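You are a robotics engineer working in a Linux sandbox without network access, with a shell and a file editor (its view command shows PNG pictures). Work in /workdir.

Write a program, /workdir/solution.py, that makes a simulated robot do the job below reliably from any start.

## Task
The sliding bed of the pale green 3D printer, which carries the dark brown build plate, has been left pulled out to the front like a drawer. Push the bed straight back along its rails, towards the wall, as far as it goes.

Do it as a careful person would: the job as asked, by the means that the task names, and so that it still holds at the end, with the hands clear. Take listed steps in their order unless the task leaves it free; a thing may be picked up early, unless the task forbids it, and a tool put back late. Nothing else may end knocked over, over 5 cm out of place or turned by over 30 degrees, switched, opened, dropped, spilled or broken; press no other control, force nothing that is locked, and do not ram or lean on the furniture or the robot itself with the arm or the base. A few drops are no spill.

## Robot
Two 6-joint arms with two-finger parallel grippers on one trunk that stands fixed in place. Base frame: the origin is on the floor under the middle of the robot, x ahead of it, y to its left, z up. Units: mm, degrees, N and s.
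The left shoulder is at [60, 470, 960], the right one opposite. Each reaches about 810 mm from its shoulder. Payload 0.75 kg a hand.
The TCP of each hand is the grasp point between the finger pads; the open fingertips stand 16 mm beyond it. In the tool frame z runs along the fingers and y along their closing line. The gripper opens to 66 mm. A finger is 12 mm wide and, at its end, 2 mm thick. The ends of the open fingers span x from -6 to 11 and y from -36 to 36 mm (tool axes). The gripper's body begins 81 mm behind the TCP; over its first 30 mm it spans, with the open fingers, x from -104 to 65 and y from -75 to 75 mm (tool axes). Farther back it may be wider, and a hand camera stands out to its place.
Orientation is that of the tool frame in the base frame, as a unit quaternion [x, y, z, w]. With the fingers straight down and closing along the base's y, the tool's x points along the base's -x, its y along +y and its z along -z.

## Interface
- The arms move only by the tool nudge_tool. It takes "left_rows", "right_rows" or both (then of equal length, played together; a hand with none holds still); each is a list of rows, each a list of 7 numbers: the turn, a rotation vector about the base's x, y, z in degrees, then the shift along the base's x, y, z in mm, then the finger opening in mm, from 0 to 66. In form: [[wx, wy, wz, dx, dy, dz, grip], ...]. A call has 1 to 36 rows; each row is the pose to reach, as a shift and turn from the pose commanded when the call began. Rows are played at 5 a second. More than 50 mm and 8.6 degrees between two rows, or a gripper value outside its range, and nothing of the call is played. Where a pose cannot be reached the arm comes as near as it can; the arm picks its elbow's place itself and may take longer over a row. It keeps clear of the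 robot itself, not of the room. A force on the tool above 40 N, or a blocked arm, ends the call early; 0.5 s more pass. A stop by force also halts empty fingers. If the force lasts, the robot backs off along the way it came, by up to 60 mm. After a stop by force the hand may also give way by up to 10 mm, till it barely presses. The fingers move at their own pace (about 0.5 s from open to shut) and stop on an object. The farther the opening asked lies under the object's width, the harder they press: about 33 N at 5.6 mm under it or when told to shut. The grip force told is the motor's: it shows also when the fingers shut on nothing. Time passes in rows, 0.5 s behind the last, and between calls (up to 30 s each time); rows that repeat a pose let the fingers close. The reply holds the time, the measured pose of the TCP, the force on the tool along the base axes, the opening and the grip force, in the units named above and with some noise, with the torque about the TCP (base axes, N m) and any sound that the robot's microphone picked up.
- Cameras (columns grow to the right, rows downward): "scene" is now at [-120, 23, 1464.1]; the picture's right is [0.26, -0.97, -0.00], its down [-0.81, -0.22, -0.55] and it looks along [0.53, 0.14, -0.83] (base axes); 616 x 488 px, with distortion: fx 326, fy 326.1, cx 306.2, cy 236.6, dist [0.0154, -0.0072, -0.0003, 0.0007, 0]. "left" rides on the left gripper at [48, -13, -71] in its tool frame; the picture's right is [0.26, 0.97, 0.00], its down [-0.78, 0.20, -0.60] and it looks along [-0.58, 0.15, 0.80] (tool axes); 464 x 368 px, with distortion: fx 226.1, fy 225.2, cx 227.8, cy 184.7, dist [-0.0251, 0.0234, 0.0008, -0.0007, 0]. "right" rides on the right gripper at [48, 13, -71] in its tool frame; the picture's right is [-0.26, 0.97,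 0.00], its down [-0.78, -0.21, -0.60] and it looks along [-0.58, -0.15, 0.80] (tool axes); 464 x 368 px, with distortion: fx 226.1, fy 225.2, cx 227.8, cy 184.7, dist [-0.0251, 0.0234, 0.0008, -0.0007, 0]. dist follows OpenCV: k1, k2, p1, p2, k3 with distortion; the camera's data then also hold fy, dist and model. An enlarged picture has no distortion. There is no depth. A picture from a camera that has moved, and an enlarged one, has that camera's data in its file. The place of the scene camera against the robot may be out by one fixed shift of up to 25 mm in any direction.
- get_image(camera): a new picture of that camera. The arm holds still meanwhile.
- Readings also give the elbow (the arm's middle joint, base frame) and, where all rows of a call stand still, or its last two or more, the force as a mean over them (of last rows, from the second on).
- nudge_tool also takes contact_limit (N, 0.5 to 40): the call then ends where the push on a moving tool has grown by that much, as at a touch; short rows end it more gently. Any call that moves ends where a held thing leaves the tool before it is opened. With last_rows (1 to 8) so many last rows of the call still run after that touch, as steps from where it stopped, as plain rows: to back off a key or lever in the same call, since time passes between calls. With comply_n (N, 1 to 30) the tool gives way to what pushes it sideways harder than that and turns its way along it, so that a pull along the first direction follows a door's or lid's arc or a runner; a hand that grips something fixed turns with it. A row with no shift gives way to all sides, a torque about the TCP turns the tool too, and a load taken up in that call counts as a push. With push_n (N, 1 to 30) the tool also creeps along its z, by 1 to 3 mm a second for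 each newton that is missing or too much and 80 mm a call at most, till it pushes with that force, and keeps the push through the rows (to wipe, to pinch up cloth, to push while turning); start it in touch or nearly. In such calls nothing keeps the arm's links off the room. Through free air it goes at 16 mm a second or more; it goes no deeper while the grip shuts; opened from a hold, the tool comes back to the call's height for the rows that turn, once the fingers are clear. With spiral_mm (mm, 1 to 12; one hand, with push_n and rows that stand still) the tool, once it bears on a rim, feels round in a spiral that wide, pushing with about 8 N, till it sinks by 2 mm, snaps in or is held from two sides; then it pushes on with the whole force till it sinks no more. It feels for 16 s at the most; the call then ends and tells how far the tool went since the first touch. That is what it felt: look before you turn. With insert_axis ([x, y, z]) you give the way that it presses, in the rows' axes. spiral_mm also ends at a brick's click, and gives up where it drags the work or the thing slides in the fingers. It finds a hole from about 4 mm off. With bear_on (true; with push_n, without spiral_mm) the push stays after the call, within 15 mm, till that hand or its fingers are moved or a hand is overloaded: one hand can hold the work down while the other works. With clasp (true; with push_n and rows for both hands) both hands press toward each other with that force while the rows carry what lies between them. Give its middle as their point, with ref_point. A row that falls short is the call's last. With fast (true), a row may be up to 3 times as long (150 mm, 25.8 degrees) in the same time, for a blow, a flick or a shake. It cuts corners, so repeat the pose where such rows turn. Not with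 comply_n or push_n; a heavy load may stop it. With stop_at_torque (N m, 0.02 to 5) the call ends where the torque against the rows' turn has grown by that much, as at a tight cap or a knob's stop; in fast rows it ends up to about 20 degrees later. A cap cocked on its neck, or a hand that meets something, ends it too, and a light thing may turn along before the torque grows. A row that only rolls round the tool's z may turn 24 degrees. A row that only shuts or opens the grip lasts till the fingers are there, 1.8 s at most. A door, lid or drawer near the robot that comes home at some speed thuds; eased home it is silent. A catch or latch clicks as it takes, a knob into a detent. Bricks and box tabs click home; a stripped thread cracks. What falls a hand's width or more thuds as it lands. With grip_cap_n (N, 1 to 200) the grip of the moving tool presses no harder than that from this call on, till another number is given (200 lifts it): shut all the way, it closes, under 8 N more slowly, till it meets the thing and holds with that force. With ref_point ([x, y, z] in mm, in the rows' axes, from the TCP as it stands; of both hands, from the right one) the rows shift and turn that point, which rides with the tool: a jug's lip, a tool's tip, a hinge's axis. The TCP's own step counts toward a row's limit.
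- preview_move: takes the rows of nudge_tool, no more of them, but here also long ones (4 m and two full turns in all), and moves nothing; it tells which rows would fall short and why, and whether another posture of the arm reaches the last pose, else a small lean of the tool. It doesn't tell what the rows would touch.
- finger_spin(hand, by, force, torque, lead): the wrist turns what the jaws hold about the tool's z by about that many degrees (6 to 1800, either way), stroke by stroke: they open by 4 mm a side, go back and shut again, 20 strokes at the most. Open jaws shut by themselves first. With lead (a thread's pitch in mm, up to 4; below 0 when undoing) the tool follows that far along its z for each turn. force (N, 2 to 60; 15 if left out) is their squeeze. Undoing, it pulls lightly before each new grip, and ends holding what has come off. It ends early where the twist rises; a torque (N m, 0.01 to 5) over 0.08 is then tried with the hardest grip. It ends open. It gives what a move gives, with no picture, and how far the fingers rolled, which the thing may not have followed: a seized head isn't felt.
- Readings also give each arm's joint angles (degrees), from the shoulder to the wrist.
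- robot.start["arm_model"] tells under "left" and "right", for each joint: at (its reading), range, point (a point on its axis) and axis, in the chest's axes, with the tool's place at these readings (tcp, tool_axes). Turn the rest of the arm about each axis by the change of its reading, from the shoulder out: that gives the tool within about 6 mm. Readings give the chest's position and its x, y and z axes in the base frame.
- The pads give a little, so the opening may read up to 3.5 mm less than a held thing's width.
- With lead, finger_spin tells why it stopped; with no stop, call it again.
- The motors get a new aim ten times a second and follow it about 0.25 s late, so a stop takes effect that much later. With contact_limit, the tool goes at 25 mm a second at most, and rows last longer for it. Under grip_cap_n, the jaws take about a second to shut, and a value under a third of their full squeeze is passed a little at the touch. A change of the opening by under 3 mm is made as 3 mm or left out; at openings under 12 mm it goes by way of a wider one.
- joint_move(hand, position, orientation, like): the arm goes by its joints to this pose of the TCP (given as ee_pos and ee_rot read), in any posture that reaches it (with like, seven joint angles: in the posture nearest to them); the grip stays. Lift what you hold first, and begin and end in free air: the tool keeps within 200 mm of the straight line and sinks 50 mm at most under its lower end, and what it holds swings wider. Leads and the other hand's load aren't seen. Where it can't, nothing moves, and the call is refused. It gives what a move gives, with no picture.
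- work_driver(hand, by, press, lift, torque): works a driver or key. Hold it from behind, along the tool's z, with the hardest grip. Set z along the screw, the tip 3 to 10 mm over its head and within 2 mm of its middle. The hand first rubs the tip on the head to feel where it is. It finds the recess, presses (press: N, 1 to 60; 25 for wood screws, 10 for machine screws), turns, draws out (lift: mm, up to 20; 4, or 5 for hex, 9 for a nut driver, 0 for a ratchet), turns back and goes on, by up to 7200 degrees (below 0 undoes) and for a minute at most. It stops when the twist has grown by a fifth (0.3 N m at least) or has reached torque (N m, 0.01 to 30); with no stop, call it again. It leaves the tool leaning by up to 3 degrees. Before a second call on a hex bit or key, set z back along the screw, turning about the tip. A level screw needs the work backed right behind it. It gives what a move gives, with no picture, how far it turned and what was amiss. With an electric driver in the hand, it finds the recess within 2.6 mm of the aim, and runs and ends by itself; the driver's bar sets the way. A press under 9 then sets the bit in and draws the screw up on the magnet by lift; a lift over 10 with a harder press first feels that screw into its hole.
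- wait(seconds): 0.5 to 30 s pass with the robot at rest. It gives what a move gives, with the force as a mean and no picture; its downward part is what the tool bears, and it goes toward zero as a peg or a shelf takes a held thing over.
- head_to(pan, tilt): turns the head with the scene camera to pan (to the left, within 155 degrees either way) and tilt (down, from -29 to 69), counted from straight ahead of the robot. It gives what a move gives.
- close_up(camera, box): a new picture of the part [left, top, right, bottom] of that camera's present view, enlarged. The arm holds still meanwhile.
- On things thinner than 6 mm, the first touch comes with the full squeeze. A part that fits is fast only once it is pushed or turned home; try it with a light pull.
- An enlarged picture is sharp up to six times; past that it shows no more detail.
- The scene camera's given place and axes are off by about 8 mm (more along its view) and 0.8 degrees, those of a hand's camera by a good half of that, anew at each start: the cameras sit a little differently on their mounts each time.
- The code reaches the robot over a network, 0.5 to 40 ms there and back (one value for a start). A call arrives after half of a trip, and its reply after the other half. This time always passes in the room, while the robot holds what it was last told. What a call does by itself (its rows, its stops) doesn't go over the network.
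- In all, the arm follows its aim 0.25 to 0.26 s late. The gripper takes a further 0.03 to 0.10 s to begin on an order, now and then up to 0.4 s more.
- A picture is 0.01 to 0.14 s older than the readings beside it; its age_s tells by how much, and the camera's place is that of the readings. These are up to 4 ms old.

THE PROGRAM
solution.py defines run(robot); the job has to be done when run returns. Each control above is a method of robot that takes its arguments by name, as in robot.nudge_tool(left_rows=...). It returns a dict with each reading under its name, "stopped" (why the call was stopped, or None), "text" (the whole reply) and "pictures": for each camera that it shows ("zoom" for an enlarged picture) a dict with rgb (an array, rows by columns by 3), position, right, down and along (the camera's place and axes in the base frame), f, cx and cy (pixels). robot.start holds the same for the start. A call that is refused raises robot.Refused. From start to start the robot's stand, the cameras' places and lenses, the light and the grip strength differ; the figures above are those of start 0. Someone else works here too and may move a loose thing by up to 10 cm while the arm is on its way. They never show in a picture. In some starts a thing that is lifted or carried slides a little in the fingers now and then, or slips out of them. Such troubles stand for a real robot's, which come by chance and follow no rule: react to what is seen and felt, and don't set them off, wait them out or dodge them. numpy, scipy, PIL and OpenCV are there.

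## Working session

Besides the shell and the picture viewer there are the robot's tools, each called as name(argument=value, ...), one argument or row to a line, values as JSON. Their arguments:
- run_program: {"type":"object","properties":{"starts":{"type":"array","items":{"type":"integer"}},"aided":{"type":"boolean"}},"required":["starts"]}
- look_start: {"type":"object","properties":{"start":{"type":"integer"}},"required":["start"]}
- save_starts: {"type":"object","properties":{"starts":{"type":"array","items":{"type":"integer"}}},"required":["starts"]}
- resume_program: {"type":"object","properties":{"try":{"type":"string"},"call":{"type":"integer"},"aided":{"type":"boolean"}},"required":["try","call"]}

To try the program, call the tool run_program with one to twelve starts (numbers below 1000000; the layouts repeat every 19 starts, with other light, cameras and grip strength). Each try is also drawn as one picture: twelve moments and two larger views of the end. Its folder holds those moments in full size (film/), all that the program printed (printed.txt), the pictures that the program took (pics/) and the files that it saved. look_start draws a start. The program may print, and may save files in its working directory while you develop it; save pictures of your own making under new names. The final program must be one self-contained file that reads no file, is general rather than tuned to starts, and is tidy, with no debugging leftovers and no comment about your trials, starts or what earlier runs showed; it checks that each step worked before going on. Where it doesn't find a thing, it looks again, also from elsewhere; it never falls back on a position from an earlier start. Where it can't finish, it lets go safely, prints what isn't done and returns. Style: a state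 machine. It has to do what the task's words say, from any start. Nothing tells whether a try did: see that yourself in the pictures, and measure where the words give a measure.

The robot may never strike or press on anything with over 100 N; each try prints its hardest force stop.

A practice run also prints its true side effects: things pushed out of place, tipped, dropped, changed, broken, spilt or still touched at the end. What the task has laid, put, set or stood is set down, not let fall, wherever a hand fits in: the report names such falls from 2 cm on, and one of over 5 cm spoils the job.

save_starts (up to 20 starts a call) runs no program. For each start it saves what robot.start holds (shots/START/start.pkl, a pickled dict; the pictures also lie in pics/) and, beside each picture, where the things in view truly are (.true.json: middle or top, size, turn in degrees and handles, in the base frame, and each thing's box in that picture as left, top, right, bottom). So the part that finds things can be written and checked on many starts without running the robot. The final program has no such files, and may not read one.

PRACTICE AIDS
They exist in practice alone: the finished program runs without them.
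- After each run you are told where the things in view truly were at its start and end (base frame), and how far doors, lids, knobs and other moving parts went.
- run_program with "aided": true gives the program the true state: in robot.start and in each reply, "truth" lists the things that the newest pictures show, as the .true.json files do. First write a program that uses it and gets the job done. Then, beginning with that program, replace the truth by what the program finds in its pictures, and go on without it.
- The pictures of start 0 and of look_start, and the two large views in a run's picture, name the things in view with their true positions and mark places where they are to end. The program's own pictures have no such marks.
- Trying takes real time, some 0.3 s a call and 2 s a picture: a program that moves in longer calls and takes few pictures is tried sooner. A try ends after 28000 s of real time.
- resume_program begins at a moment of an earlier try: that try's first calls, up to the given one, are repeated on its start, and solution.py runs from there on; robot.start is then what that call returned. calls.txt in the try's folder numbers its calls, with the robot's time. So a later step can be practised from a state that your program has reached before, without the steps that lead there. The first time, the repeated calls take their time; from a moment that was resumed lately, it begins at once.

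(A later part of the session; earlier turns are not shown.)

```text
truly, at the start (base frame, mm): printer bed middle [415.0, 106.0, 836.0], slid to -50.0 (shut -50.0, open 160.0); textured build plate middle [408.0, 105.0, 845.0], turned -90.0 degrees; printer heat key middle [300.0, -93.0, 845.0], slid to -0.0 (shut 0.0, open 2.0); printer park key middle [300.0, -113.0, 845.0], slid to -0.0 (shut 0.0, open 2.0); printer model key middle [300.0, -73.0, 845.0], slid to -0.0 (shut 0.0, open 2.0); dryer tube middle [437.0, -179.0, 1184.0]; printer print key middle [300.0, -53.0, 845.0], slid to -0.0 (shut 0.0, open 2.0); print head middle [558.0, 51.0, 1120.0], slid to -0.0 (shut -180.0, open 75.0); filament spool middle [435.0, -266.0, 951.0], turned -90.0 degrees; printer gantry middle [599.0, 95.0, 1085.0], slid to 200.0 (shut 0.0, open 210.0); left feeder spindle middle [490.0, -231.0, 1184.0], turned to -0.0 degrees (shut 0.0, open 360.0); printer power switch middle [470.0, -48.0, 794.0], turned to 14.0 degrees (shut -14.0, open 14.0); feed tube middle [477.0, -112.0, 1287.0]; dryer tube middle [543.0, -203.0, 1195.0]; feed tube middle [489.0, -31.0, 1296.0]; outer left roller middle [496.0, -214.0, 860.0], turned to -0.6 degrees (shut 0.0, open 360.0)
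truly, at the end (base frame, mm): printer bed middle [625.0, 106.0, 836.0], slid to 160.0 (shut -50.0, open 160.0); dryer door middle [381.0, -393.0, 958.0], turned to 0.0 degrees (shut 0.0, open 92.0); printer park key middle [300.0, -113.0, 845.0], slid to -0.0 (shut 0.0, open 2.0); printer heat key middle [300.0, -93.0, 845.0], slid to -0.0 (shut 0.0, open 2.0); filament spool middle [435.0, -266.0, 951.0], turned -90.0 degrees; printer model key middle [300.0, -73.0, 845.0], slid to -0.0 (shut 0.0, open 2.0); dryer tube middle [437.0, -179.0, 1184.0]; printer print key middle [300.0, -53.0, 845.0], slid to -0.0 (shut 0.0, open 2.0); dryer run key middle [373.0, -315.0, 816.0], slid to -0.0 (shut 0.0, open 2.0); left unload key middle [402.0, -262.0, 1299.0], slid to -0.0 (shut 0.0, open 2.0); dryer plus key middle [373.0, -337.0, 816.0], slid to -0.0 (shut 0.0, open 2.0); dryer minus key middle [373.0, -359.0, 816.0], slid to -0.0 (shut 0.0, open 2.0); right unload key middle [402.0, -333.0, 1299.0], slid to -0.0 (shut 0.0, open 2.0); dryer tube middle [433.0, -438.0, 1169.0]; end nippers handle middle [300.0, -396.0, 766.0], turned to -0.0 degrees (shut 0.0, open 28.0); dryer stop key middle [373.0, -381.0, 816.0], slid to -0.0 (shut 0.0, open 2.0)
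truly, parts that move: printer bed slides from -50 (shut) to 160 (open) mm: -50 at the start, -50 to 160 on the way, 160 at the end; printer heat key slides from 0 (shut) to 2 (open) mm: -0 at the start, -0 to -0 on the way, -0 at the end; printer park key slides from 0 (shut) to 2 (open) mm: -0 at the start, -0 to -0 on the way, -0 at the end; printer model key slides from 0 (shut) to 2 (open) mm: -0 at the start, -0 to -0 on the way, -0 at the end; printer print key slides from 0 (shut) to 2 (open) mm: -0 at the start, -0 to -0 on the way, -0 at the end; print head slides from -180 (shut) to 75 (open) mm: -0 at the start, -0 to -0 on the way, -0 at the end; printer gantry slides from 0 (shut) to 210 (open) mm: 200 at the start, 200 to 200 on the way, 200 at the end; left feeder spindle turns from 0 (shut) to 360 (open) degrees: -0 at the start, -0 to -0 on the way, -0 at the end
Done: the bed went 211 mm back to its end stop, and the hands are clear.

start 7005: the program ran to its end; ended at 70 s after 68 calls; force stops 0; side effects: none; picture: runs/022_start7005/film.png
truly, at the start (base frame, mm): printer bed middle [365.0, 56.0, 836.0], slid to -50.0 (shut -50.0, open 160.0); dryer tube middle [401.0, -204.0, 1186.0]; left feeder spindle middle [444.0, -260.0, 1184.0], turned to 0.0 degrees (shut 0.0, open 360.0); filament spool middle [385.0, -316.0, 951.0], turned -90.0 degrees; textured build plate middle [358.0, 55.0, 845.0], turned -90.0 degrees; printer park key middle [250.0, -162.0, 845.0], slid to -0.0 (shut 0.0, open 2.0); printer heat key middle [250.0, -142.0, 845.0], slid to -0.0 (shut 0.0, open 2.0); printer model key middle [250.0, -122.0, 845.0], slid to -0.0 (shut 0.0, open 2.0); printer print key middle [250.0, -102.0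, 845.0], slid to -0.0 (shut 0.0, open 2.0); filament feeder middle [428.0, -324.0, 1222.0], turned -105.0 degrees; feed tube middle [430.0, -152.0, 1285.0]; outer left roller middle [446.0, -264.0, 860.0], turned to -0.6 degrees (shut 0.0, open 360.0); print head middle [508.0, 1.0, 1119.0], slid to -0.0 (shut -180.0, open 75.0); printer gantry middle [549.0, 45.0, 1085.0], slid to 200.0 (shut 0.0, open 210.0); dryer door middle [331.0, -442.0, 958.0], turned to 0.0 degrees (shut 0.0, open 92.0); feeder cable middle [572.0, -257.0, 930.0]
truly, at the end (base frame, mm): printer bed middle [575.0, 56.0, 836.0], slid to 160.0 (shut -50.0, open 160.0); printer park key middle [250.0, -162.0, 845.0], slid to -0.0 (shut 0.0, open 2.0); printer heat key middle [250.0, -142.0, 845.0], slid to -0.0 (shut 0.0, open 2.0); filament spool middle [385.0, -316.0, 951.0], turned -90.0 degrees; printer model key middle [250.0, -122.0, 845.0], slid to -0.0 (shut 0.0, open 2.0); dryer tube middle [392.0, -204.0, 1180.0]; dryer door middle [331.0, -442.0, 958.0], turned to 0.0 degrees (shut 0.0, open 92.0); printer print key middle [250.0, -102.0, 845.0], slid to -0.0 (shut 0.0, open 2.0); right unload key middle [332.0, -335.0, 1299.0], slid to -0.0 (shut 0.0, open 2.0); left unload key middle [350.0, -266.0, 1299.0], slid to -0.0 (shut 0.0, open 2.0); right feeder spindle middle [409.0, -387.0, 1184.0], turned to 0.0 degrees (shut 0.0, open 360.0); dryer run key middle [323.0, -365.0, 816.0], slid to -0.0 (shut 0.0, open 2.0); left feeder spindle middle [444.0, -260.0, 1184.0], turned to 0.0 degrees (shut 0.0, open 360.0); left feed key middle [350.0, -266.0, 1325.0], slid to -0.0 (shut 0.0, open 2.0); dryer plus key middle [323.0, -387.0, 816.0], slid to -0.0 (shut 0.0, open 2.0);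 filament feeder middle [428.0, -324.0, 1222.0], turned -105.0 degrees
truly, parts that move: printer bed slides from -50 (shut) to 160 (open) mm: -50 at the start, -50 to 160 on the way, 160 at the end; left feeder spindle turns from 0 (shut) to 360 (open) degrees: 0 at the start, 0 to 0 on the way, 0 at the end; printer park key slides from 0 (shut) to 2 (open) mm: -0 at the start, -0 to -0 on the way, -0 at the end; printer heat key slides from 0 (shut) to 2 (open) mm: -0 at the start, -0 to -0 on the way, -0 at the end; printer model key slides from 0 (shut) to 2 (open) mm: -0 at the start, -0 to -0 on the way, -0 at the end; printer print key slides from 0 (shut) to 2 (open) mm: -0 at the start, -0 to -0 on the way, -0 at the end; outer left roller turns from 0 (shut) to 360 (open) degrees: -0.6 at the start, -0.6 to -0.6 on the way, -0.6 at the end; print head slides from -180 (shut) to 75 (open) mm: -0 at the start, -0 to -0 on the way, -0 at the end
Done: the bed went 211 mm back to its end stop, and the hands are clear.

start 7006: the program ran to its end; ended at 70 s after 66 calls; force stops 0; side effects: none; picture: runs/022_start7006/film.png
truly, at the start (base frame, mm): printer bed middle [415.0, 106.0, 836.0], slid to -50.0 (shut -50.0, open 160.0); printer park key middle [300.0, -113.0, 845.0], slid to -0.0 (shut 0.0, open 2.0); printer heat key middle [300.0, -93.0, 845.0], slid to -0.0 (shut 0.0, open 2.0); printer model key middle [300.0, -73.0, 845.0], slid to -0.0 (shut 0.0, open 2.0); printer print key middle [300.0, -53.0, 845.0], slid to -0.0 (shut 0.0, open 2.0); filament spool middle [435.0, -266.0, 951.0], turned -90.0 degrees; textured build plate middle [408.0, 105.0, 845.0], turned -90.0 degrees; dryer tube middle [437.0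, -179.0, 1184.0]; outer left roller middle [496.0, -214.0, 860.0], turned to -0.6 degrees (shut 0.0, open 360.0); filament spool middle [543.0, -266.0, 951.0], turned -90.0 degrees; print head middle [558.0, 51.0, 1120.0], slid to -0.0 (shut -180.0, open 75.0); small zip bag middle [457.0, -111.0, 765.0], turned -90.0 degrees; left feeder spindle middle [490.0, -231.0, 1184.0], turned to -0.0 degrees (shut 0.0, open 360.0); dryer run key middle [373.0, -315.0, 816.0], slid to -0.0 (shut 0.0, open 2.0); dryer door middle [381.0, -393.0, 958.0], turned to 0.0 degrees (shut 0.0, open 92.0); printer gantry middle [599.0, 95.0, 1085.0], slid to 200.0 (shut 0.0, open 210.0)
truly, at the end (base frame, mm): printer bed middle [625.0, 106.0, 836.0], slid to 160.0 (shut -50.0, open 160.0); dryer door middle [381.0, -393.0, 958.0], turned to 0.0 degrees (shut 0.0, open 92.0); printer park key middle [300.0, -113.0, 845.0], slid to -0.0 (shut 0.0, open 2.0); filament spool middle [435.0, -266.0, 951.0], turned -90.0 degrees; printer heat key middle [300.0, -93.0, 845.0], slid to -0.0 (shut 0.0, open 2.0); dryer tube middle [437.0, -179.0, 1184.0]; printer model key middle [300.0, -73.0, 845.0], slid to -0.0 (shut 0.0, open 2.0); printer print key middle [300.0, -53.0, 845.0], slid to -0.0 (shut 0.0, open 2.0); left unload key middle [402.0, -262.0, 1299.0], slid to -0.0 (shut 0.0, open 2.0); dryer run key middle [373.0, -315.0, 816.0], slid to -0.0 (shut 0.0, open 2.0); dryer plus key middle [373.0, -337.0, 816.0], slid to -0.0 (shut 0.0, open 2.0); right unload key middle [402.0, -333.0, 1299.0], slid to -0.0 (shut 0.0, open 2.0); dryer tube middle [433.0, -438.0, 1169.0]; dryer minus key middle [373.0, -359.0, 816.0], slid to -0.0 (shut 0.0, open 2.0); left feed key middle [402.0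, -262.0, 1325.0], slid to -0.0 (shut 0.0, open 2.0); dryer stop key middle [373.0, -381.0, 816.0], slid to -0.0 (shut 0.0, open 2.0)
truly, parts that move: printer bed slides from -50 (shut) to 160 (open) mm: -50 at the start, -50 to 160 on the way, 160 at the end; printer park key slides from 0 (shut) to 2 (open) mm: -0 at the start, -0 to -0 on the way, -0 at the end; printer heat key slides from 0 (shut) to 2 (open) mm: -0 at the start, -0 to -0 on the way, -0 at the end; printer model key slides from 0 (shut) to 2 (open) mm: -0 at the start, -0 to -0 on the way, -0 at the end; printer print key slides from 0 (shut) to 2 (open) mm: -0 at the start, -0 to -0 on the way, -0 at the end; outer left roller turns from 0 (shut) to 360 (open) degrees: -0.6 at the start, -0.6 to -0.6 on the way, -0.6 at the end; print head slides from -180 (shut) to 75 (open) mm: -0 at the start, -0 to -0 on the way, -0 at the end; left feeder spindle turns from 0 (shut) to 360 (open) degrees: -0 at the start, -0 to -0 on the way, -0 at the end
Done: the bed went 211 mm back to its end stop, and the hands are clear.

start 7008: the program ran to its end; ended at 69 s after 68 calls; force stops 0; side effects: none; picture: runs/022_start7008/film.png
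truly, at the start (base frame, mm): printer bed middle [415.0, 106.0, 836.0], slid to -50.0 (shut -50.0, open 160.0); filament spool middle [435.0, -266.0, 951.0], turned -90.0 degrees; printer park key middle [300.0, -112.0, 845.0], slid to -0.0 (shut 0.0, open 2.0); printer heat key middle [300.0, -92.0, 845.0], slid to -0.0 (shut 0.0, open 2.0); printer model key middle [300.0, -72.0, 845.0], slid to -0.0 (shut 0.0, open 2.0); printer print key middle [300.0, -52.0, 845.0], slid to -0.0 (shut 0.0, open 2.0); dryer tube middle [444.0, -179.0, 1180.0]; textured build plate middle [408.0, 105.0, 845.0], turned -90.0 degrees; outer left roller middle [496.0, -214.0, 860.0], turned to -0.6 degrees (shut 0.0, open 360.0); filament spool middle [543.0, -266.0, 951.0], turned -90.0 degrees; left feeder spindle middle [490.0, -231.0, 1184.0], turned to 0.0 degrees (shut 0.0, open 360.0); printer gantry middle [599.0, 95.0, 1085.0], slid to 200.0 (shut 0.0, open 210.0); print head middle [558.0, 51.0, 1120.0], slid to -0.0 (shut -180.0, open 75.0); printer power switch middle [470.0, -47.0, 794.0], turned to 14.0 degrees (shut -14.0, open 14.0); small zip bag middle [457.0, -111.0, 765.0], turned -90.0 degrees; dryer door middle [381.0, -392.0, 958.0], turned to 0.0 degrees (shut 0.0, open 92.0)
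truly, at the end (base frame, mm): printer bed middle [625.0, 106.0, 836.0], slid to 160.0 (shut -50.0, open 160.0); dryer door middle [381.0, -392.0, 958.0], turned to 0.0 degrees (shut 0.0, open 92.0); printer park key middle [300.0, -112.0, 845.0], slid to -0.0 (shut 0.0, open 2.0); printer heat key middle [300.0, -92.0, 845.0], slid to -0.0 (shut 0.0, open 2.0); filament spool middle [435.0, -266.0, 951.0], turned -90.0 degrees; dryer tube middle [437.0, -179.0, 1184.0]; printer model key middle [300.0, -72.0, 845.0], slid to -0.0 (shut 0.0, open 2.0); printer print key middle [300.0, -52.0, 845.0], slid to -0.0 (shut 0.0, open 2.0); left unload key middle [402.0, -261.0, 1299.0], slid to -0.0 (shut 0.0, open 2.0); dryer run key middle [373.0, -315.0, 816.0], slid to -0.0 (shut 0.0, open 2.0); right unload key middle [402.0, -332.0, 1299.0], slid to -0.0 (shut 0.0, open 2.0); dryer plus key middle [373.0, -337.0, 816.0], slid to -0.0 (shut 0.0, open 2.0); dryer tube middle [434.0, -438.0, 1169.0]; dryer minus key middle [373.0, -359.0, 816.0], slid to -0.0 (shut 0.0, open 2.0); left feed key middle [402.0, -261.0, 1325.0], slid to -0.0 (shut 0.0, open 2.0); dryer stop key middle [373.0, -381.0, 816.0], slid to -0.0 (shut 0.0, open 2.0)
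truly, parts that move: printer bed slides from -50 (shut) to 160 (open) mm: -50 at the start, -50 to 160 on the way, 160 at the end; printer park key slides from 0 (shut) to 2 (open) mm: -0 at the start, -0 to -0 on the way, -0 at the end; printer heat key slides from 0 (shut) to 2 (open) mm: -0 at the start, -0 to -0 on the way, -0 at the end; printer model key slides from 0 (shut) to 2 (open) mm: -0 at the start, -0 to -0 on the way, -0 at the end; printer print key slides from 0 (shut) to 2 (open) mm: -0 at the start, -0 to -0 on the way, -0 at the end; outer left roller turns from 0 (shut) to 360 (open) degrees: -0.6 at the start, -0.6 to -0.6 on the way, -0.6 at the end; left feeder spindle turns from 0 (shut) to 360 (open) degrees: 0 at the start, 0 to 0 on the way, 0 at the end; printer gantry slides from 0 (shut) to 210 (open) mm: 200 at the start, 200 to 200 on the way, 200 at the end
Done: the bed went 211 mm back to its end stop, and the hands are clear.

start 7009: the program ran to its end; ended at 70 s after 66 calls; force stops 0; side effects: none; picture: runs/022_start7009/film.png
truly, at the start (base frame, mm): printer bed middle [365.0, 56.0, 836.0], slid to -50.0 (shut -50.0, open 160.0); textured build plate middle [358.0, 55.0, 845.0], turned -90.0 degrees; dryer tube middle [406.0, -219.0, 1181.0]; filament spool middle [385.0, -316.0, 951.0], turned -90.0 degrees; printer park key middle [250.0, -162.0, 845.0], slid to -0.0 (shut 0.0, open 2.0); printer heat key middle [250.0, -142.0, 845.0], slid to -0.0 (shut 0.0, open 2.0); printer model key middle [250.0, -122.0, 845.0], slid to -0.0 (shut 0.0, open 2.0); left feeder spindle middle [443.0, -272.0, 1184.0], turned to -0.0 degrees (shut 0.0, open 360.0); printer print key middle [250.0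, -102.0, 845.0], slid to -0.0 (shut 0.0, open 2.0); print head middle [508.0, 1.0, 1120.0], slid to -0.0 (shut -180.0, open 75.0); printer gantry middle [549.0, 45.0, 1085.0], slid to 200.0 (shut 0.0, open 210.0); outer left roller middle [446.0, -264.0, 860.0], turned to -0.6 degrees (shut 0.0, open 360.0); dryer tube middle [496.0, -250.0, 1195.0]; feed tube middle [429.0, -158.0, 1287.0]; filament feeder middle [435.0, -337.0, 1222.0], turned -98.0 degrees; printer power switch middle [420.0, -97.0, 794.0], turned to 14.0 degrees (shut -14.0, open 14.0)
truly, at the end (base frame, mm): printer bed middle [575.0, 56.0, 836.0], slid to 160.0 (shut -50.0, open 160.0); printer park key middle [250.0, -162.0, 845.0], slid to -0.0 (shut 0.0, open 2.0); printer heat key middle [250.0, -142.0, 845.0], slid to -0.0 (shut 0.0, open 2.0); printer model key middle [250.0, -122.0, 845.0], slid to -0.0 (shut 0.0, open 2.0); dryer tube middle [390.0, -217.0, 1182.0]; filament spool middle [385.0, -316.0, 951.0], turned -90.0 degrees; dryer door middle [331.0, -442.0, 958.0], turned to -0.0 degrees (shut 0.0, open 92.0); printer print key middle [250.0, -102.0, 845.0], slid to -0.0 (shut 0.0, open 2.0); left unload key middle [351.0, -290.0, 1299.0], slid to -0.0 (shut 0.0, open 2.0); right unload key middle [341.0, -360.0, 1299.0], slid to -0.0 (shut 0.0, open 2.0); left feeder spindle middle [443.0, -272.0, 1184.0], turned to -0.0 degrees (shut 0.0, open 360.0); dryer run key middle [323.0, -365.0, 816.0], slid to -0.0 (shut 0.0, open 2.0); left feed key middle [351.0, -290.0, 1325.0], slid to -0.0 (shut 0.0, open 2.0); dryer plus key middle [323.0, -387.0, 816.0], slid to -0.0 (shut 0.0, open 2.0); right feed key middle [341.0, -360.0, 1325.0], slid to -0.0 (shut 0.0, open 2.0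); right feeder spindle middle [424.0, -403.0, 1184.0], turned to -0.0 degrees (shut 0.0, open 360.0)
truly, parts that move: printer bed slides from -50 (shut) to 160 (open) mm: -50 at the start, -50 to 160 on the way, 160 at the end; printer park key slides from 0 (shut) to 2 (open) mm: -0 at the start, -0 to -0 on the way, -0 at the end; printer heat key slides from 0 (shut) to 2 (open) mm: -0 at the start, -0 to -0 on the way, -0 at the end; printer model key slides from 0 (shut) to 2 (open) mm: -0 at the start, -0 to -0 on the way, -0 at the end; left feeder spindle turns from 0 (shut) to 360 (open) degrees: -0 at the start, -0 to -0 on the way, -0 at the end; printer print key slides from 0 (shut) to 2 (open) mm: -0 at the start, -0 to -0 on the way, -0 at the end; print head slides from -180 (shut) to 75 (open) mm: -0 at the start, -0 to -0 on the way, -0 at the end; printer gantry slides from 0 (shut) to 210 (open) mm: 200 at the start, 200 to 200 on the way, 200 at the end
Done: the bed went 211 mm back to its end stop, and the hands are clear.

start 7011: the program ran to its end; ended at 70 s after 66 calls; force stops 0; side effects: none; picture: runs/022_start7011/film.png
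truly, at the start (base frame, mm): printer bed middle [365.0, 106.0, 836.0], slid to -50.0 (shut -50.0, open 160.0); printer park key middle [250.0, -113.0, 845.0], slid to -0.0 (shut 0.0, open 2.0); printer heat key middle [250.0, -93.0, 845.0], slid to -0.0 (shut 0.0, open 2.0); printer model key middle [250.0, -73.0, 845.0], slid to -0.0 (shut 0.0, open 2.0); printer print key middle [250.0, -53.0, 845.0], slid to -0.0 (shut 0.0, open 2.0); filament spool middle [385.0, -266.0, 951.0], turned -90.0 degrees; textured build plate middle [358.0, 105.0, 845.0], turned -90.0 degrees; print head middle [508.0, 51.0, 1120.0], slid to -0.0 (shut -180.0, open 75.0); filament offcut middle [250.0, -26.0, 819.0], turned -85.0 degrees; printer gantry middle [549.0, 95.0, 1085.0], slid to 200.0 (shut 0.0, open 210.0); dryer tube middle [387.0, -179.0, 1184.0]; outer left roller middle [446.0, -214.0, 860.0], turned to -0.6 degrees (shut 0.0, open 360.0); printer power switch middle [420.0, -48.0, 794.0], turned to 14.0 degrees (shut -14.0, open 14.0); dryer run key middle [323.0, -315.0, 816.0], slid to -0.0 (shut 0.0, open 2.0); filament spool middle [493.0, -266.0, 951.0], turned -90.0 degrees; small zip bag middle [407.0, -111.0, 765.0], turned -90.0 degrees
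truly, at the end (base frame, mm): printer bed middle [575.0, 106.0, 836.0], slid to 160.0 (shut -50.0, open 160.0); dryer door middle [331.0, -393.0, 958.0], turned to 0.0 degrees (shut 0.0, open 92.0); filament spool middle [385.0, -266.0, 951.0], turned -90.0 degrees; dryer tube middle [387.0, -179.0, 1184.0]; printer park key middle [250.0, -113.0, 845.0], slid to -0.0 (shut 0.0, open 2.0); printer heat key middle [250.0, -93.0, 845.0], slid to -0.0 (shut 0.0, open 2.0); left unload key middle [352.0, -262.0, 1299.0], slid to -0.0 (shut 0.0, open 2.0); printer model key middle [250.0, -73.0, 845.0], slid to -0.0 (shut 0.0, open 2.0); dryer tube middle [383.0, -438.0, 1169.0]; dryer run key middle [323.0, -315.0, 816.0], slid to -0.0 (shut 0.0, open 2.0); right unload key middle [352.0, -333.0, 1299.0], slid to -0.0 (shut 0.0, open 2.0); dryer plus key middle [323.0, -337.0, 816.0], slid to -0.0 (shut 0.0, open 2.0); left feeder spindle middle [440.0, -231.0, 1184.0], turned to -0.0 degrees (shut 0.0, open 360.0); printer print key middle [250.0, -53.0, 845.0], slid to -0.0 (shut 0.0, open 2.0); dryer minus key middle [323.0, -359.0, 816.0], slid to -0.0 (shut 0.0, open 2.0); left feed key middle [352.0, -262.0, 1325.0], slid to -0.0 (shut 0.0, open 2.0)
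truly, parts that move: printer bed slides from -50 (shut) to 160 (open) mm: -50 at the start, -50 to 160 on the way, 160 at the end; printer park key slides from 0 (shut) to 2 (open) mm: -0 at the start, -0 to -0 on the way, -0 at the end; printer heat key slides from 0 (shut) to 2 (open) mm: -0 at the start, -0 to -0 on the way, -0 at the end; printer model key slides from 0 (shut) to 2 (open) mm: -0 at the start, -0 to -0 on the way, -0 at the end; printer print key slides from 0 (shut) to 2 (open) mm: -0 at the start, -0 to -0 on the way, -0 at the end; print head slides from -180 (shut) to 75 (open) mm: -0 at the start, -0 to -0 on the way, -0 at the end; printer gantry slides from 0 (shut) to 210 (open) mm: 200 at the start, 200 to 200 on the way, 200 at the end; outer left roller turns from 0 (shut) to 360 (open) degrees: -0.6 at the start, -0.6 to -0.6 on the way, -0.6 at the end
Done: the bed went 211 mm back to its end stop, and the hands are clear.

start 7013: the program ran to its end; ended at 70 s after 70 calls; force stops 0; side effects: none; picture: runs/022_start7013/film.png
truly, at the start (base frame, mm): printer bed middle [415.0, 106.0, 836.0], slid to -50.0 (shut -50.0, open 160.0); dryer tube middle [437.0, -179.0, 1184.0]; filament spool middle [435.0, -266.0, 951.0], turned -90.0 degrees; printer park key middle [300.0, -112.0, 845.0], slid to -0.0 (shut 0.0, open 2.0); printer heat key middle [300.0, -92.0, 845.0], slid to -0.0 (shut 0.0, open 2.0); printer model key middle [300.0, -72.0, 845.0], slid to -0.0 (shut 0.0, open 2.0); printer print key middle [300.0, -52.0, 845.0], slid to -0.0 (shut 0.0, open 2.0); left feeder spindle middle [490.0, -231.0, 1184.0], turned to -0.0 degrees (shut 0.0, open 360.0); filament offcut middle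 [300.0, -26.0, 819.0], turned -85.0 degrees; outer left roller middle [496.0, -214.0, 860.0], turned to -0.6 degrees (shut 0.0, open 360.0); dryer door middle [381.0, -392.0, 958.0], turned to 0.0 degrees (shut 0.0, open 92.0); filament spool middle [543.0, -266.0, 951.0], turned -90.0 degrees; textured build plate middle [408.0, 105.0, 845.0], turned -90.0 degrees; print head middle [558.0, 51.0, 1120.0], slid to -0.0 (shut -180.0, open 75.0); dryer tube middle [543.0, -203.0, 1195.0]; dryer run key middle [373.0, -315.0, 816.0], slid to -0.0 (shut 0.0, open 2.0)
truly, at the end (base frame, mm): printer bed middle [625.0, 106.0, 836.0], slid to 160.0 (shut -50.0, open 160.0); dryer door middle [381.0, -392.0, 958.0], turned to 0.0 degrees (shut 0.0, open 92.0); printer park key middle [300.0, -112.0, 845.0], slid to -0.0 (shut 0.0, open 2.0); printer heat key middle [300.0, -92.0, 845.0], slid to -0.0 (shut 0.0, open 2.0); filament spool middle [435.0, -266.0, 951.0], turned -90.0 degrees; printer model key middle [300.0, -72.0, 845.0], slid to -0.0 (shut 0.0, open 2.0); dryer tube middle [437.0, -179.0, 1184.0]; printer print key middle [300.0, -52.0, 845.0], slid to -0.0 (shut 0.0, open 2.0); dryer run key middle [373.0, -315.0, 816.0], slid to -0.0 (shut 0.0, open 2.0); left unload key middle [402.0, -262.0, 1299.0], slid to -0.0 (shut 0.0, open 2.0); dryer plus key middle [373.0, -337.0, 816.0], slid to -0.0 (shut 0.0, open 2.0); right unload key middle [402.0, -333.0, 1299.0], slid to -0.0 (shut 0.0, open 2.0); dryer minus key middle [373.0, -359.0, 816.0], slid to -0.0 (shut 0.0, open 2.0); dryer tube middle [434.0, -438.0, 1169.0]; dryer stop key middle [373.0, -381.0, 816.0], slid to -0.0 (shut 0.0, open 2.0); end nippers handle middle [301.0, -396.0, 766.0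], turned to -0.0 degrees (shut 0.0, open 28.0)
truly, parts that move: printer bed slides from -50 (shut) to 160 (open) mm: -50 at the start, -50 to 160 on the way, 160 at the end; printer park key slides from 0 (shut) to 2 (open) mm: -0 at the start, -0 to -0 on the way, -0 at the end; printer heat key slides from 0 (shut) to 2 (open) mm: -0 at the start, -0 to -0 on the way, -0 at the end; printer model key slides from 0 (shut) to 2 (open) mm: -0 at the start, -0 to -0 on the way, -0 at the end; printer print key slides from 0 (shut) to 2 (open) mm: -0 at the start, -0 to -0 on the way, -0 at the end; left feeder spindle turns from 0 (shut) to 360 (open) degrees: -0 at the start, -0 to -0 on the way, -0 at the end; outer left roller turns from 0 (shut) to 360 (open) degrees: -0.6 at the start, -0.6 to -0.6 on the way, -0.6 at the end; dryer door turns from 0 (shut) to 92 (open) degrees: 0 at the start, 0 to 0 on the way, 0 at the end
Done: the bed went 211 mm back to its end stop, and the hands are clear.

start 7017: the program ran to its end; ended at 69 s after 66 calls; force stops 0; side effects: none; picture: runs/022_start7017/film.png
truly, at the start (base frame, mm): printer bed middle [365.0, 106.0, 836.0], slid to -50.0 (shut -50.0, open 160.0); printer park key middle [250.0, -112.0, 845.0], slid to -0.0 (shut 0.0, open 2.0); printer heat key middle [250.0, -92.0, 845.0], slid to -0.0 (shut 0.0, open 2.0); printer model key middle [250.0, -72.0, 845.0], slid to -0.0 (shut 0.0, open 2.0); printer print key middle [250.0, -52.0, 845.0], slid to -0.0 (shut 0.0, open 2.0); filament spool middle [385.0, -266.0, 951.0], turned -90.0 degrees; dryer tube middle [387.0, -179.0, 1184.0]; filament offcut middle [250.0, -26.0, 819.0], turned -85.0 degrees; print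 head middle [508.0, 51.0, 1120.0], slid to -0.0 (shut -180.0, open 75.0); textured build plate middle [358.0, 105.0, 845.0], turned -90.0 degrees; printer gantry middle [549.0, 95.0, 1085.0], slid to 200.0 (shut 0.0, open 210.0); left feeder spindle middle [440.0, -231.0, 1184.0], turned to -0.0 degrees (shut 0.0, open 360.0); outer left roller middle [446.0, -214.0, 860.0], turned to -0.6 degrees (shut 0.0, open 360.0); dryer door middle [331.0, -392.0, 958.0], turned to 0.0 degrees (shut 0.0, open 92.0); filament spool middle [493.0, -266.0, 951.0], turned -90.0 degrees; dryer run key middle [323.0, -315.0, 816.0], slid to -0.0 (shut 0.0, open 2.0)
truly, at the end (base frame, mm): printer bed middle [575.0, 106.0, 836.0], slid to 160.0 (shut -50.0, open 160.0); dryer door middle [331.0, -392.0, 958.0], turned to 0.0 degrees (shut 0.0, open 92.0); filament spool middle [385.0, -266.0, 951.0], turned -90.0 degrees; printer park key middle [250.0, -112.0, 845.0], slid to -0.0 (shut 0.0, open 2.0); dryer tube middle [387.0, -179.0, 1184.0]; printer heat key middle [250.0, -92.0, 845.0], slid to -0.0 (shut 0.0, open 2.0); printer model key middle [250.0, -72.0, 845.0], slid to -0.0 (shut 0.0, open 2.0); left unload key middle [352.0, -262.0, 1299.0], slid to -0.0 (shut 0.0, open 2.0); printer print key middle [250.0, -52.0, 845.0], slid to -0.0 (shut 0.0, open 2.0); dryer run key middle [323.0, -315.0, 816.0], slid to -0.0 (shut 0.0, open 2.0); right unload key middle [352.0, -333.0, 1299.0], slid to -0.0 (shut 0.0, open 2.0); dryer tube middle [384.0, -438.0, 1169.0]; dryer plus key middle [323.0, -337.0, 816.0], slid to -0.0 (shut 0.0, open 2.0); left feeder spindle middle [440.0, -231.0, 1184.0], turned to -0.0 degrees (shut 0.0, open 360.0); dryer minus key middle [323.0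, -359.0, 816.0], slid to -0.0 (shut 0.0, open 2.0); left feed key middle [352.0, -262.0, 1325.0], slid to -0.0 (shut 0.0, open 2.0)
truly, parts that move: printer bed slides from -50 (shut) to 160 (open) mm: -50 at the start, -50 to 160 on the way, 160 at the end; printer park key slides from 0 (shut) to 2 (open) mm: -0 at the start, -0 to -0 on the way, -0 at the end; printer heat key slides from 0 (shut) to 2 (open) mm: -0 at the start, -0 to -0 on the way, -0 at the end; printer model key slides from 0 (shut) to 2 (open) mm: -0 at the start, -0 to -0 on the way, -0 at the end; printer print key slides from 0 (shut) to 2 (open) mm: -0 at the start, -0 to -0 on the way, -0 at the end; print head slides from -180 (shut) to 75 (open) mm: -0 at the start, -0 to -0 on the way, -0 at the end; printer gantry slides from 0 (shut) to 210 (open) mm: 200 at the start, 200 to 200 on the way, 200 at the end; left feeder spindle turns from 0 (shut) to 360 (open) degrees: -0 at the start, -0 to -0 on the way, -0 at the end
Done: the bed went 210 mm back to its end stop, and the hands are clear.
```

```bash
cd /workdir && ls runs/022_start7001 runs/022_start7001/pics runs/022_start7001/film && python3 - <<'EOF'
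import glob, cv2, numpy as np
z = sorted(glob.glob('runs/022_start7001/pics/*zoom*.png'))
print(z)
ims = [cv2.imread(p) for p in z]
cv2.imwrite('viz/final_7001.png', np.hstack([cv2.resize(i, (770, 610)) for i in ims]))
tiles = []
for d in sorted(glob.glob('runs/022_start*')):
    z = sorted(glob.glob(d + '/pics/*zoom*.png'))
    if not z: continue
    t = cv2.resize(cv2.imread(z[-1]), (380, 300))
    cv2.putText(t, d[-4:], (5, 20), cv2.FONT_HERSHEY_SIMPLEX, 0.6, (0, 255, 255), 2)
    tiles.append(t)
while len(tiles) % 4: tiles.append(np.zeros_like(tiles[0]))
cv2.imwrite('viz/final_ends.png', np.vstack([np.hstack(tiles[i:i+4]) for i in range(0, len(tiles), 4)]))
EOF
cmp solution.py v3_clean.py && echo same
```

```text
runs/022_start7001:
calls.txt
film
film.png
pics
printed.txt
solution.py

runs/022_start7001/film:
00_0s.png
01_5s.png
02_15s.png
03_21s.png
04_27s.png
05_37s.png
06_43s.png
07_55s.png
08_60s.png
09_65s.png
10_70s.png
11_71s.png

runs/022_start7001/pics:
000_left.json
000_left.png
000_right.json
000_right.png
000_scene.json
000_scene.png
018_scene.json
018_scene.png
019_zoom.json
019_zoom.png
022_left.json
022_left.png
026_left.json
026_left.png
079_scene.json
079_scene.png
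080_zoom.json
080_zoom.png
['runs/022_start7001/pics/019_zoom.png', 'runs/022_start7001/pics/080_zoom.png']
same
```

View /workdir/viz/final_7001.png

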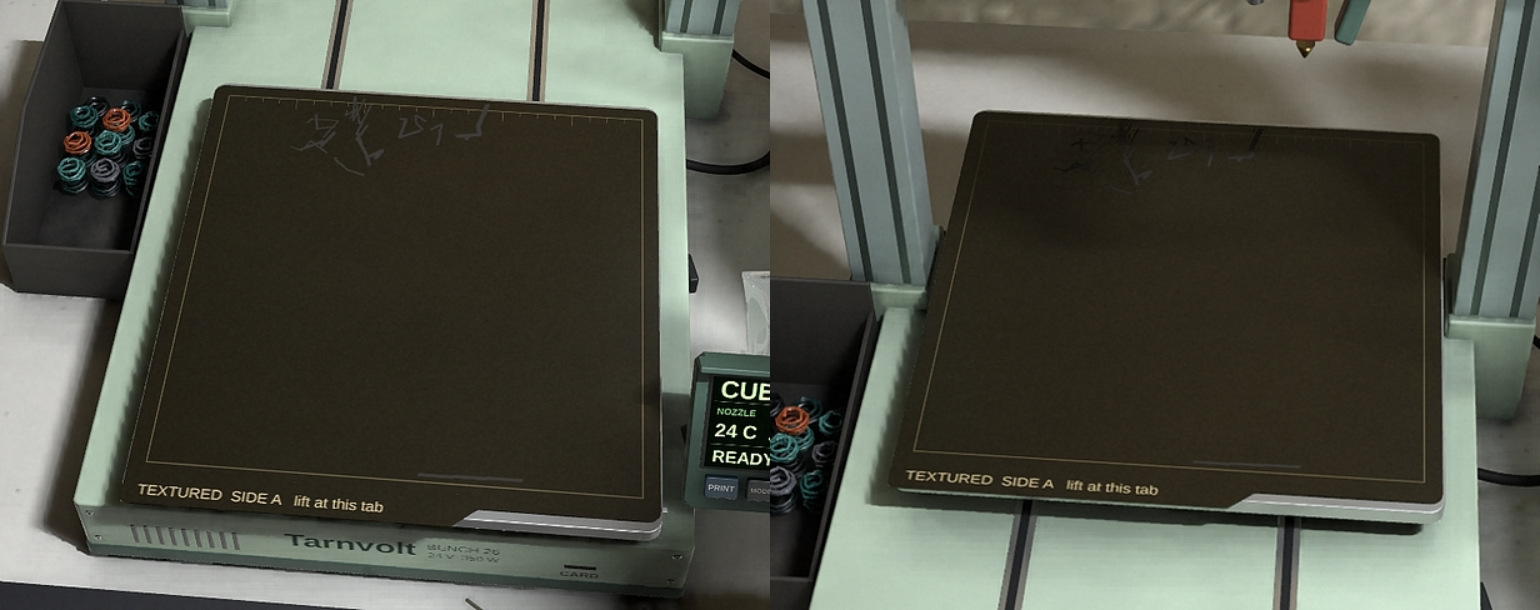

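View /workdir/viz/final_ends.png

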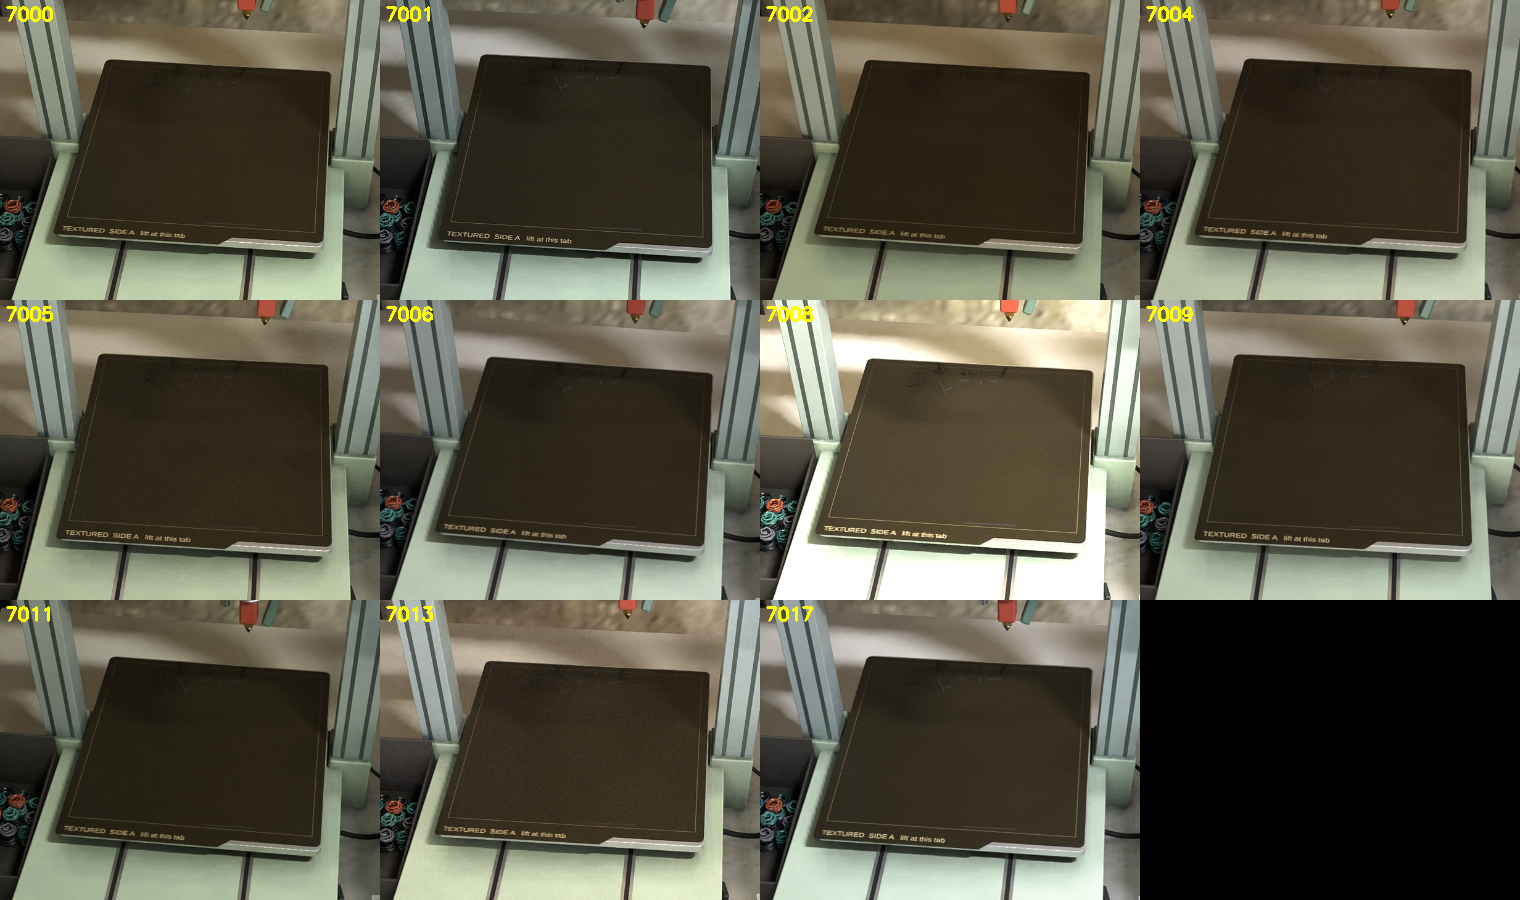

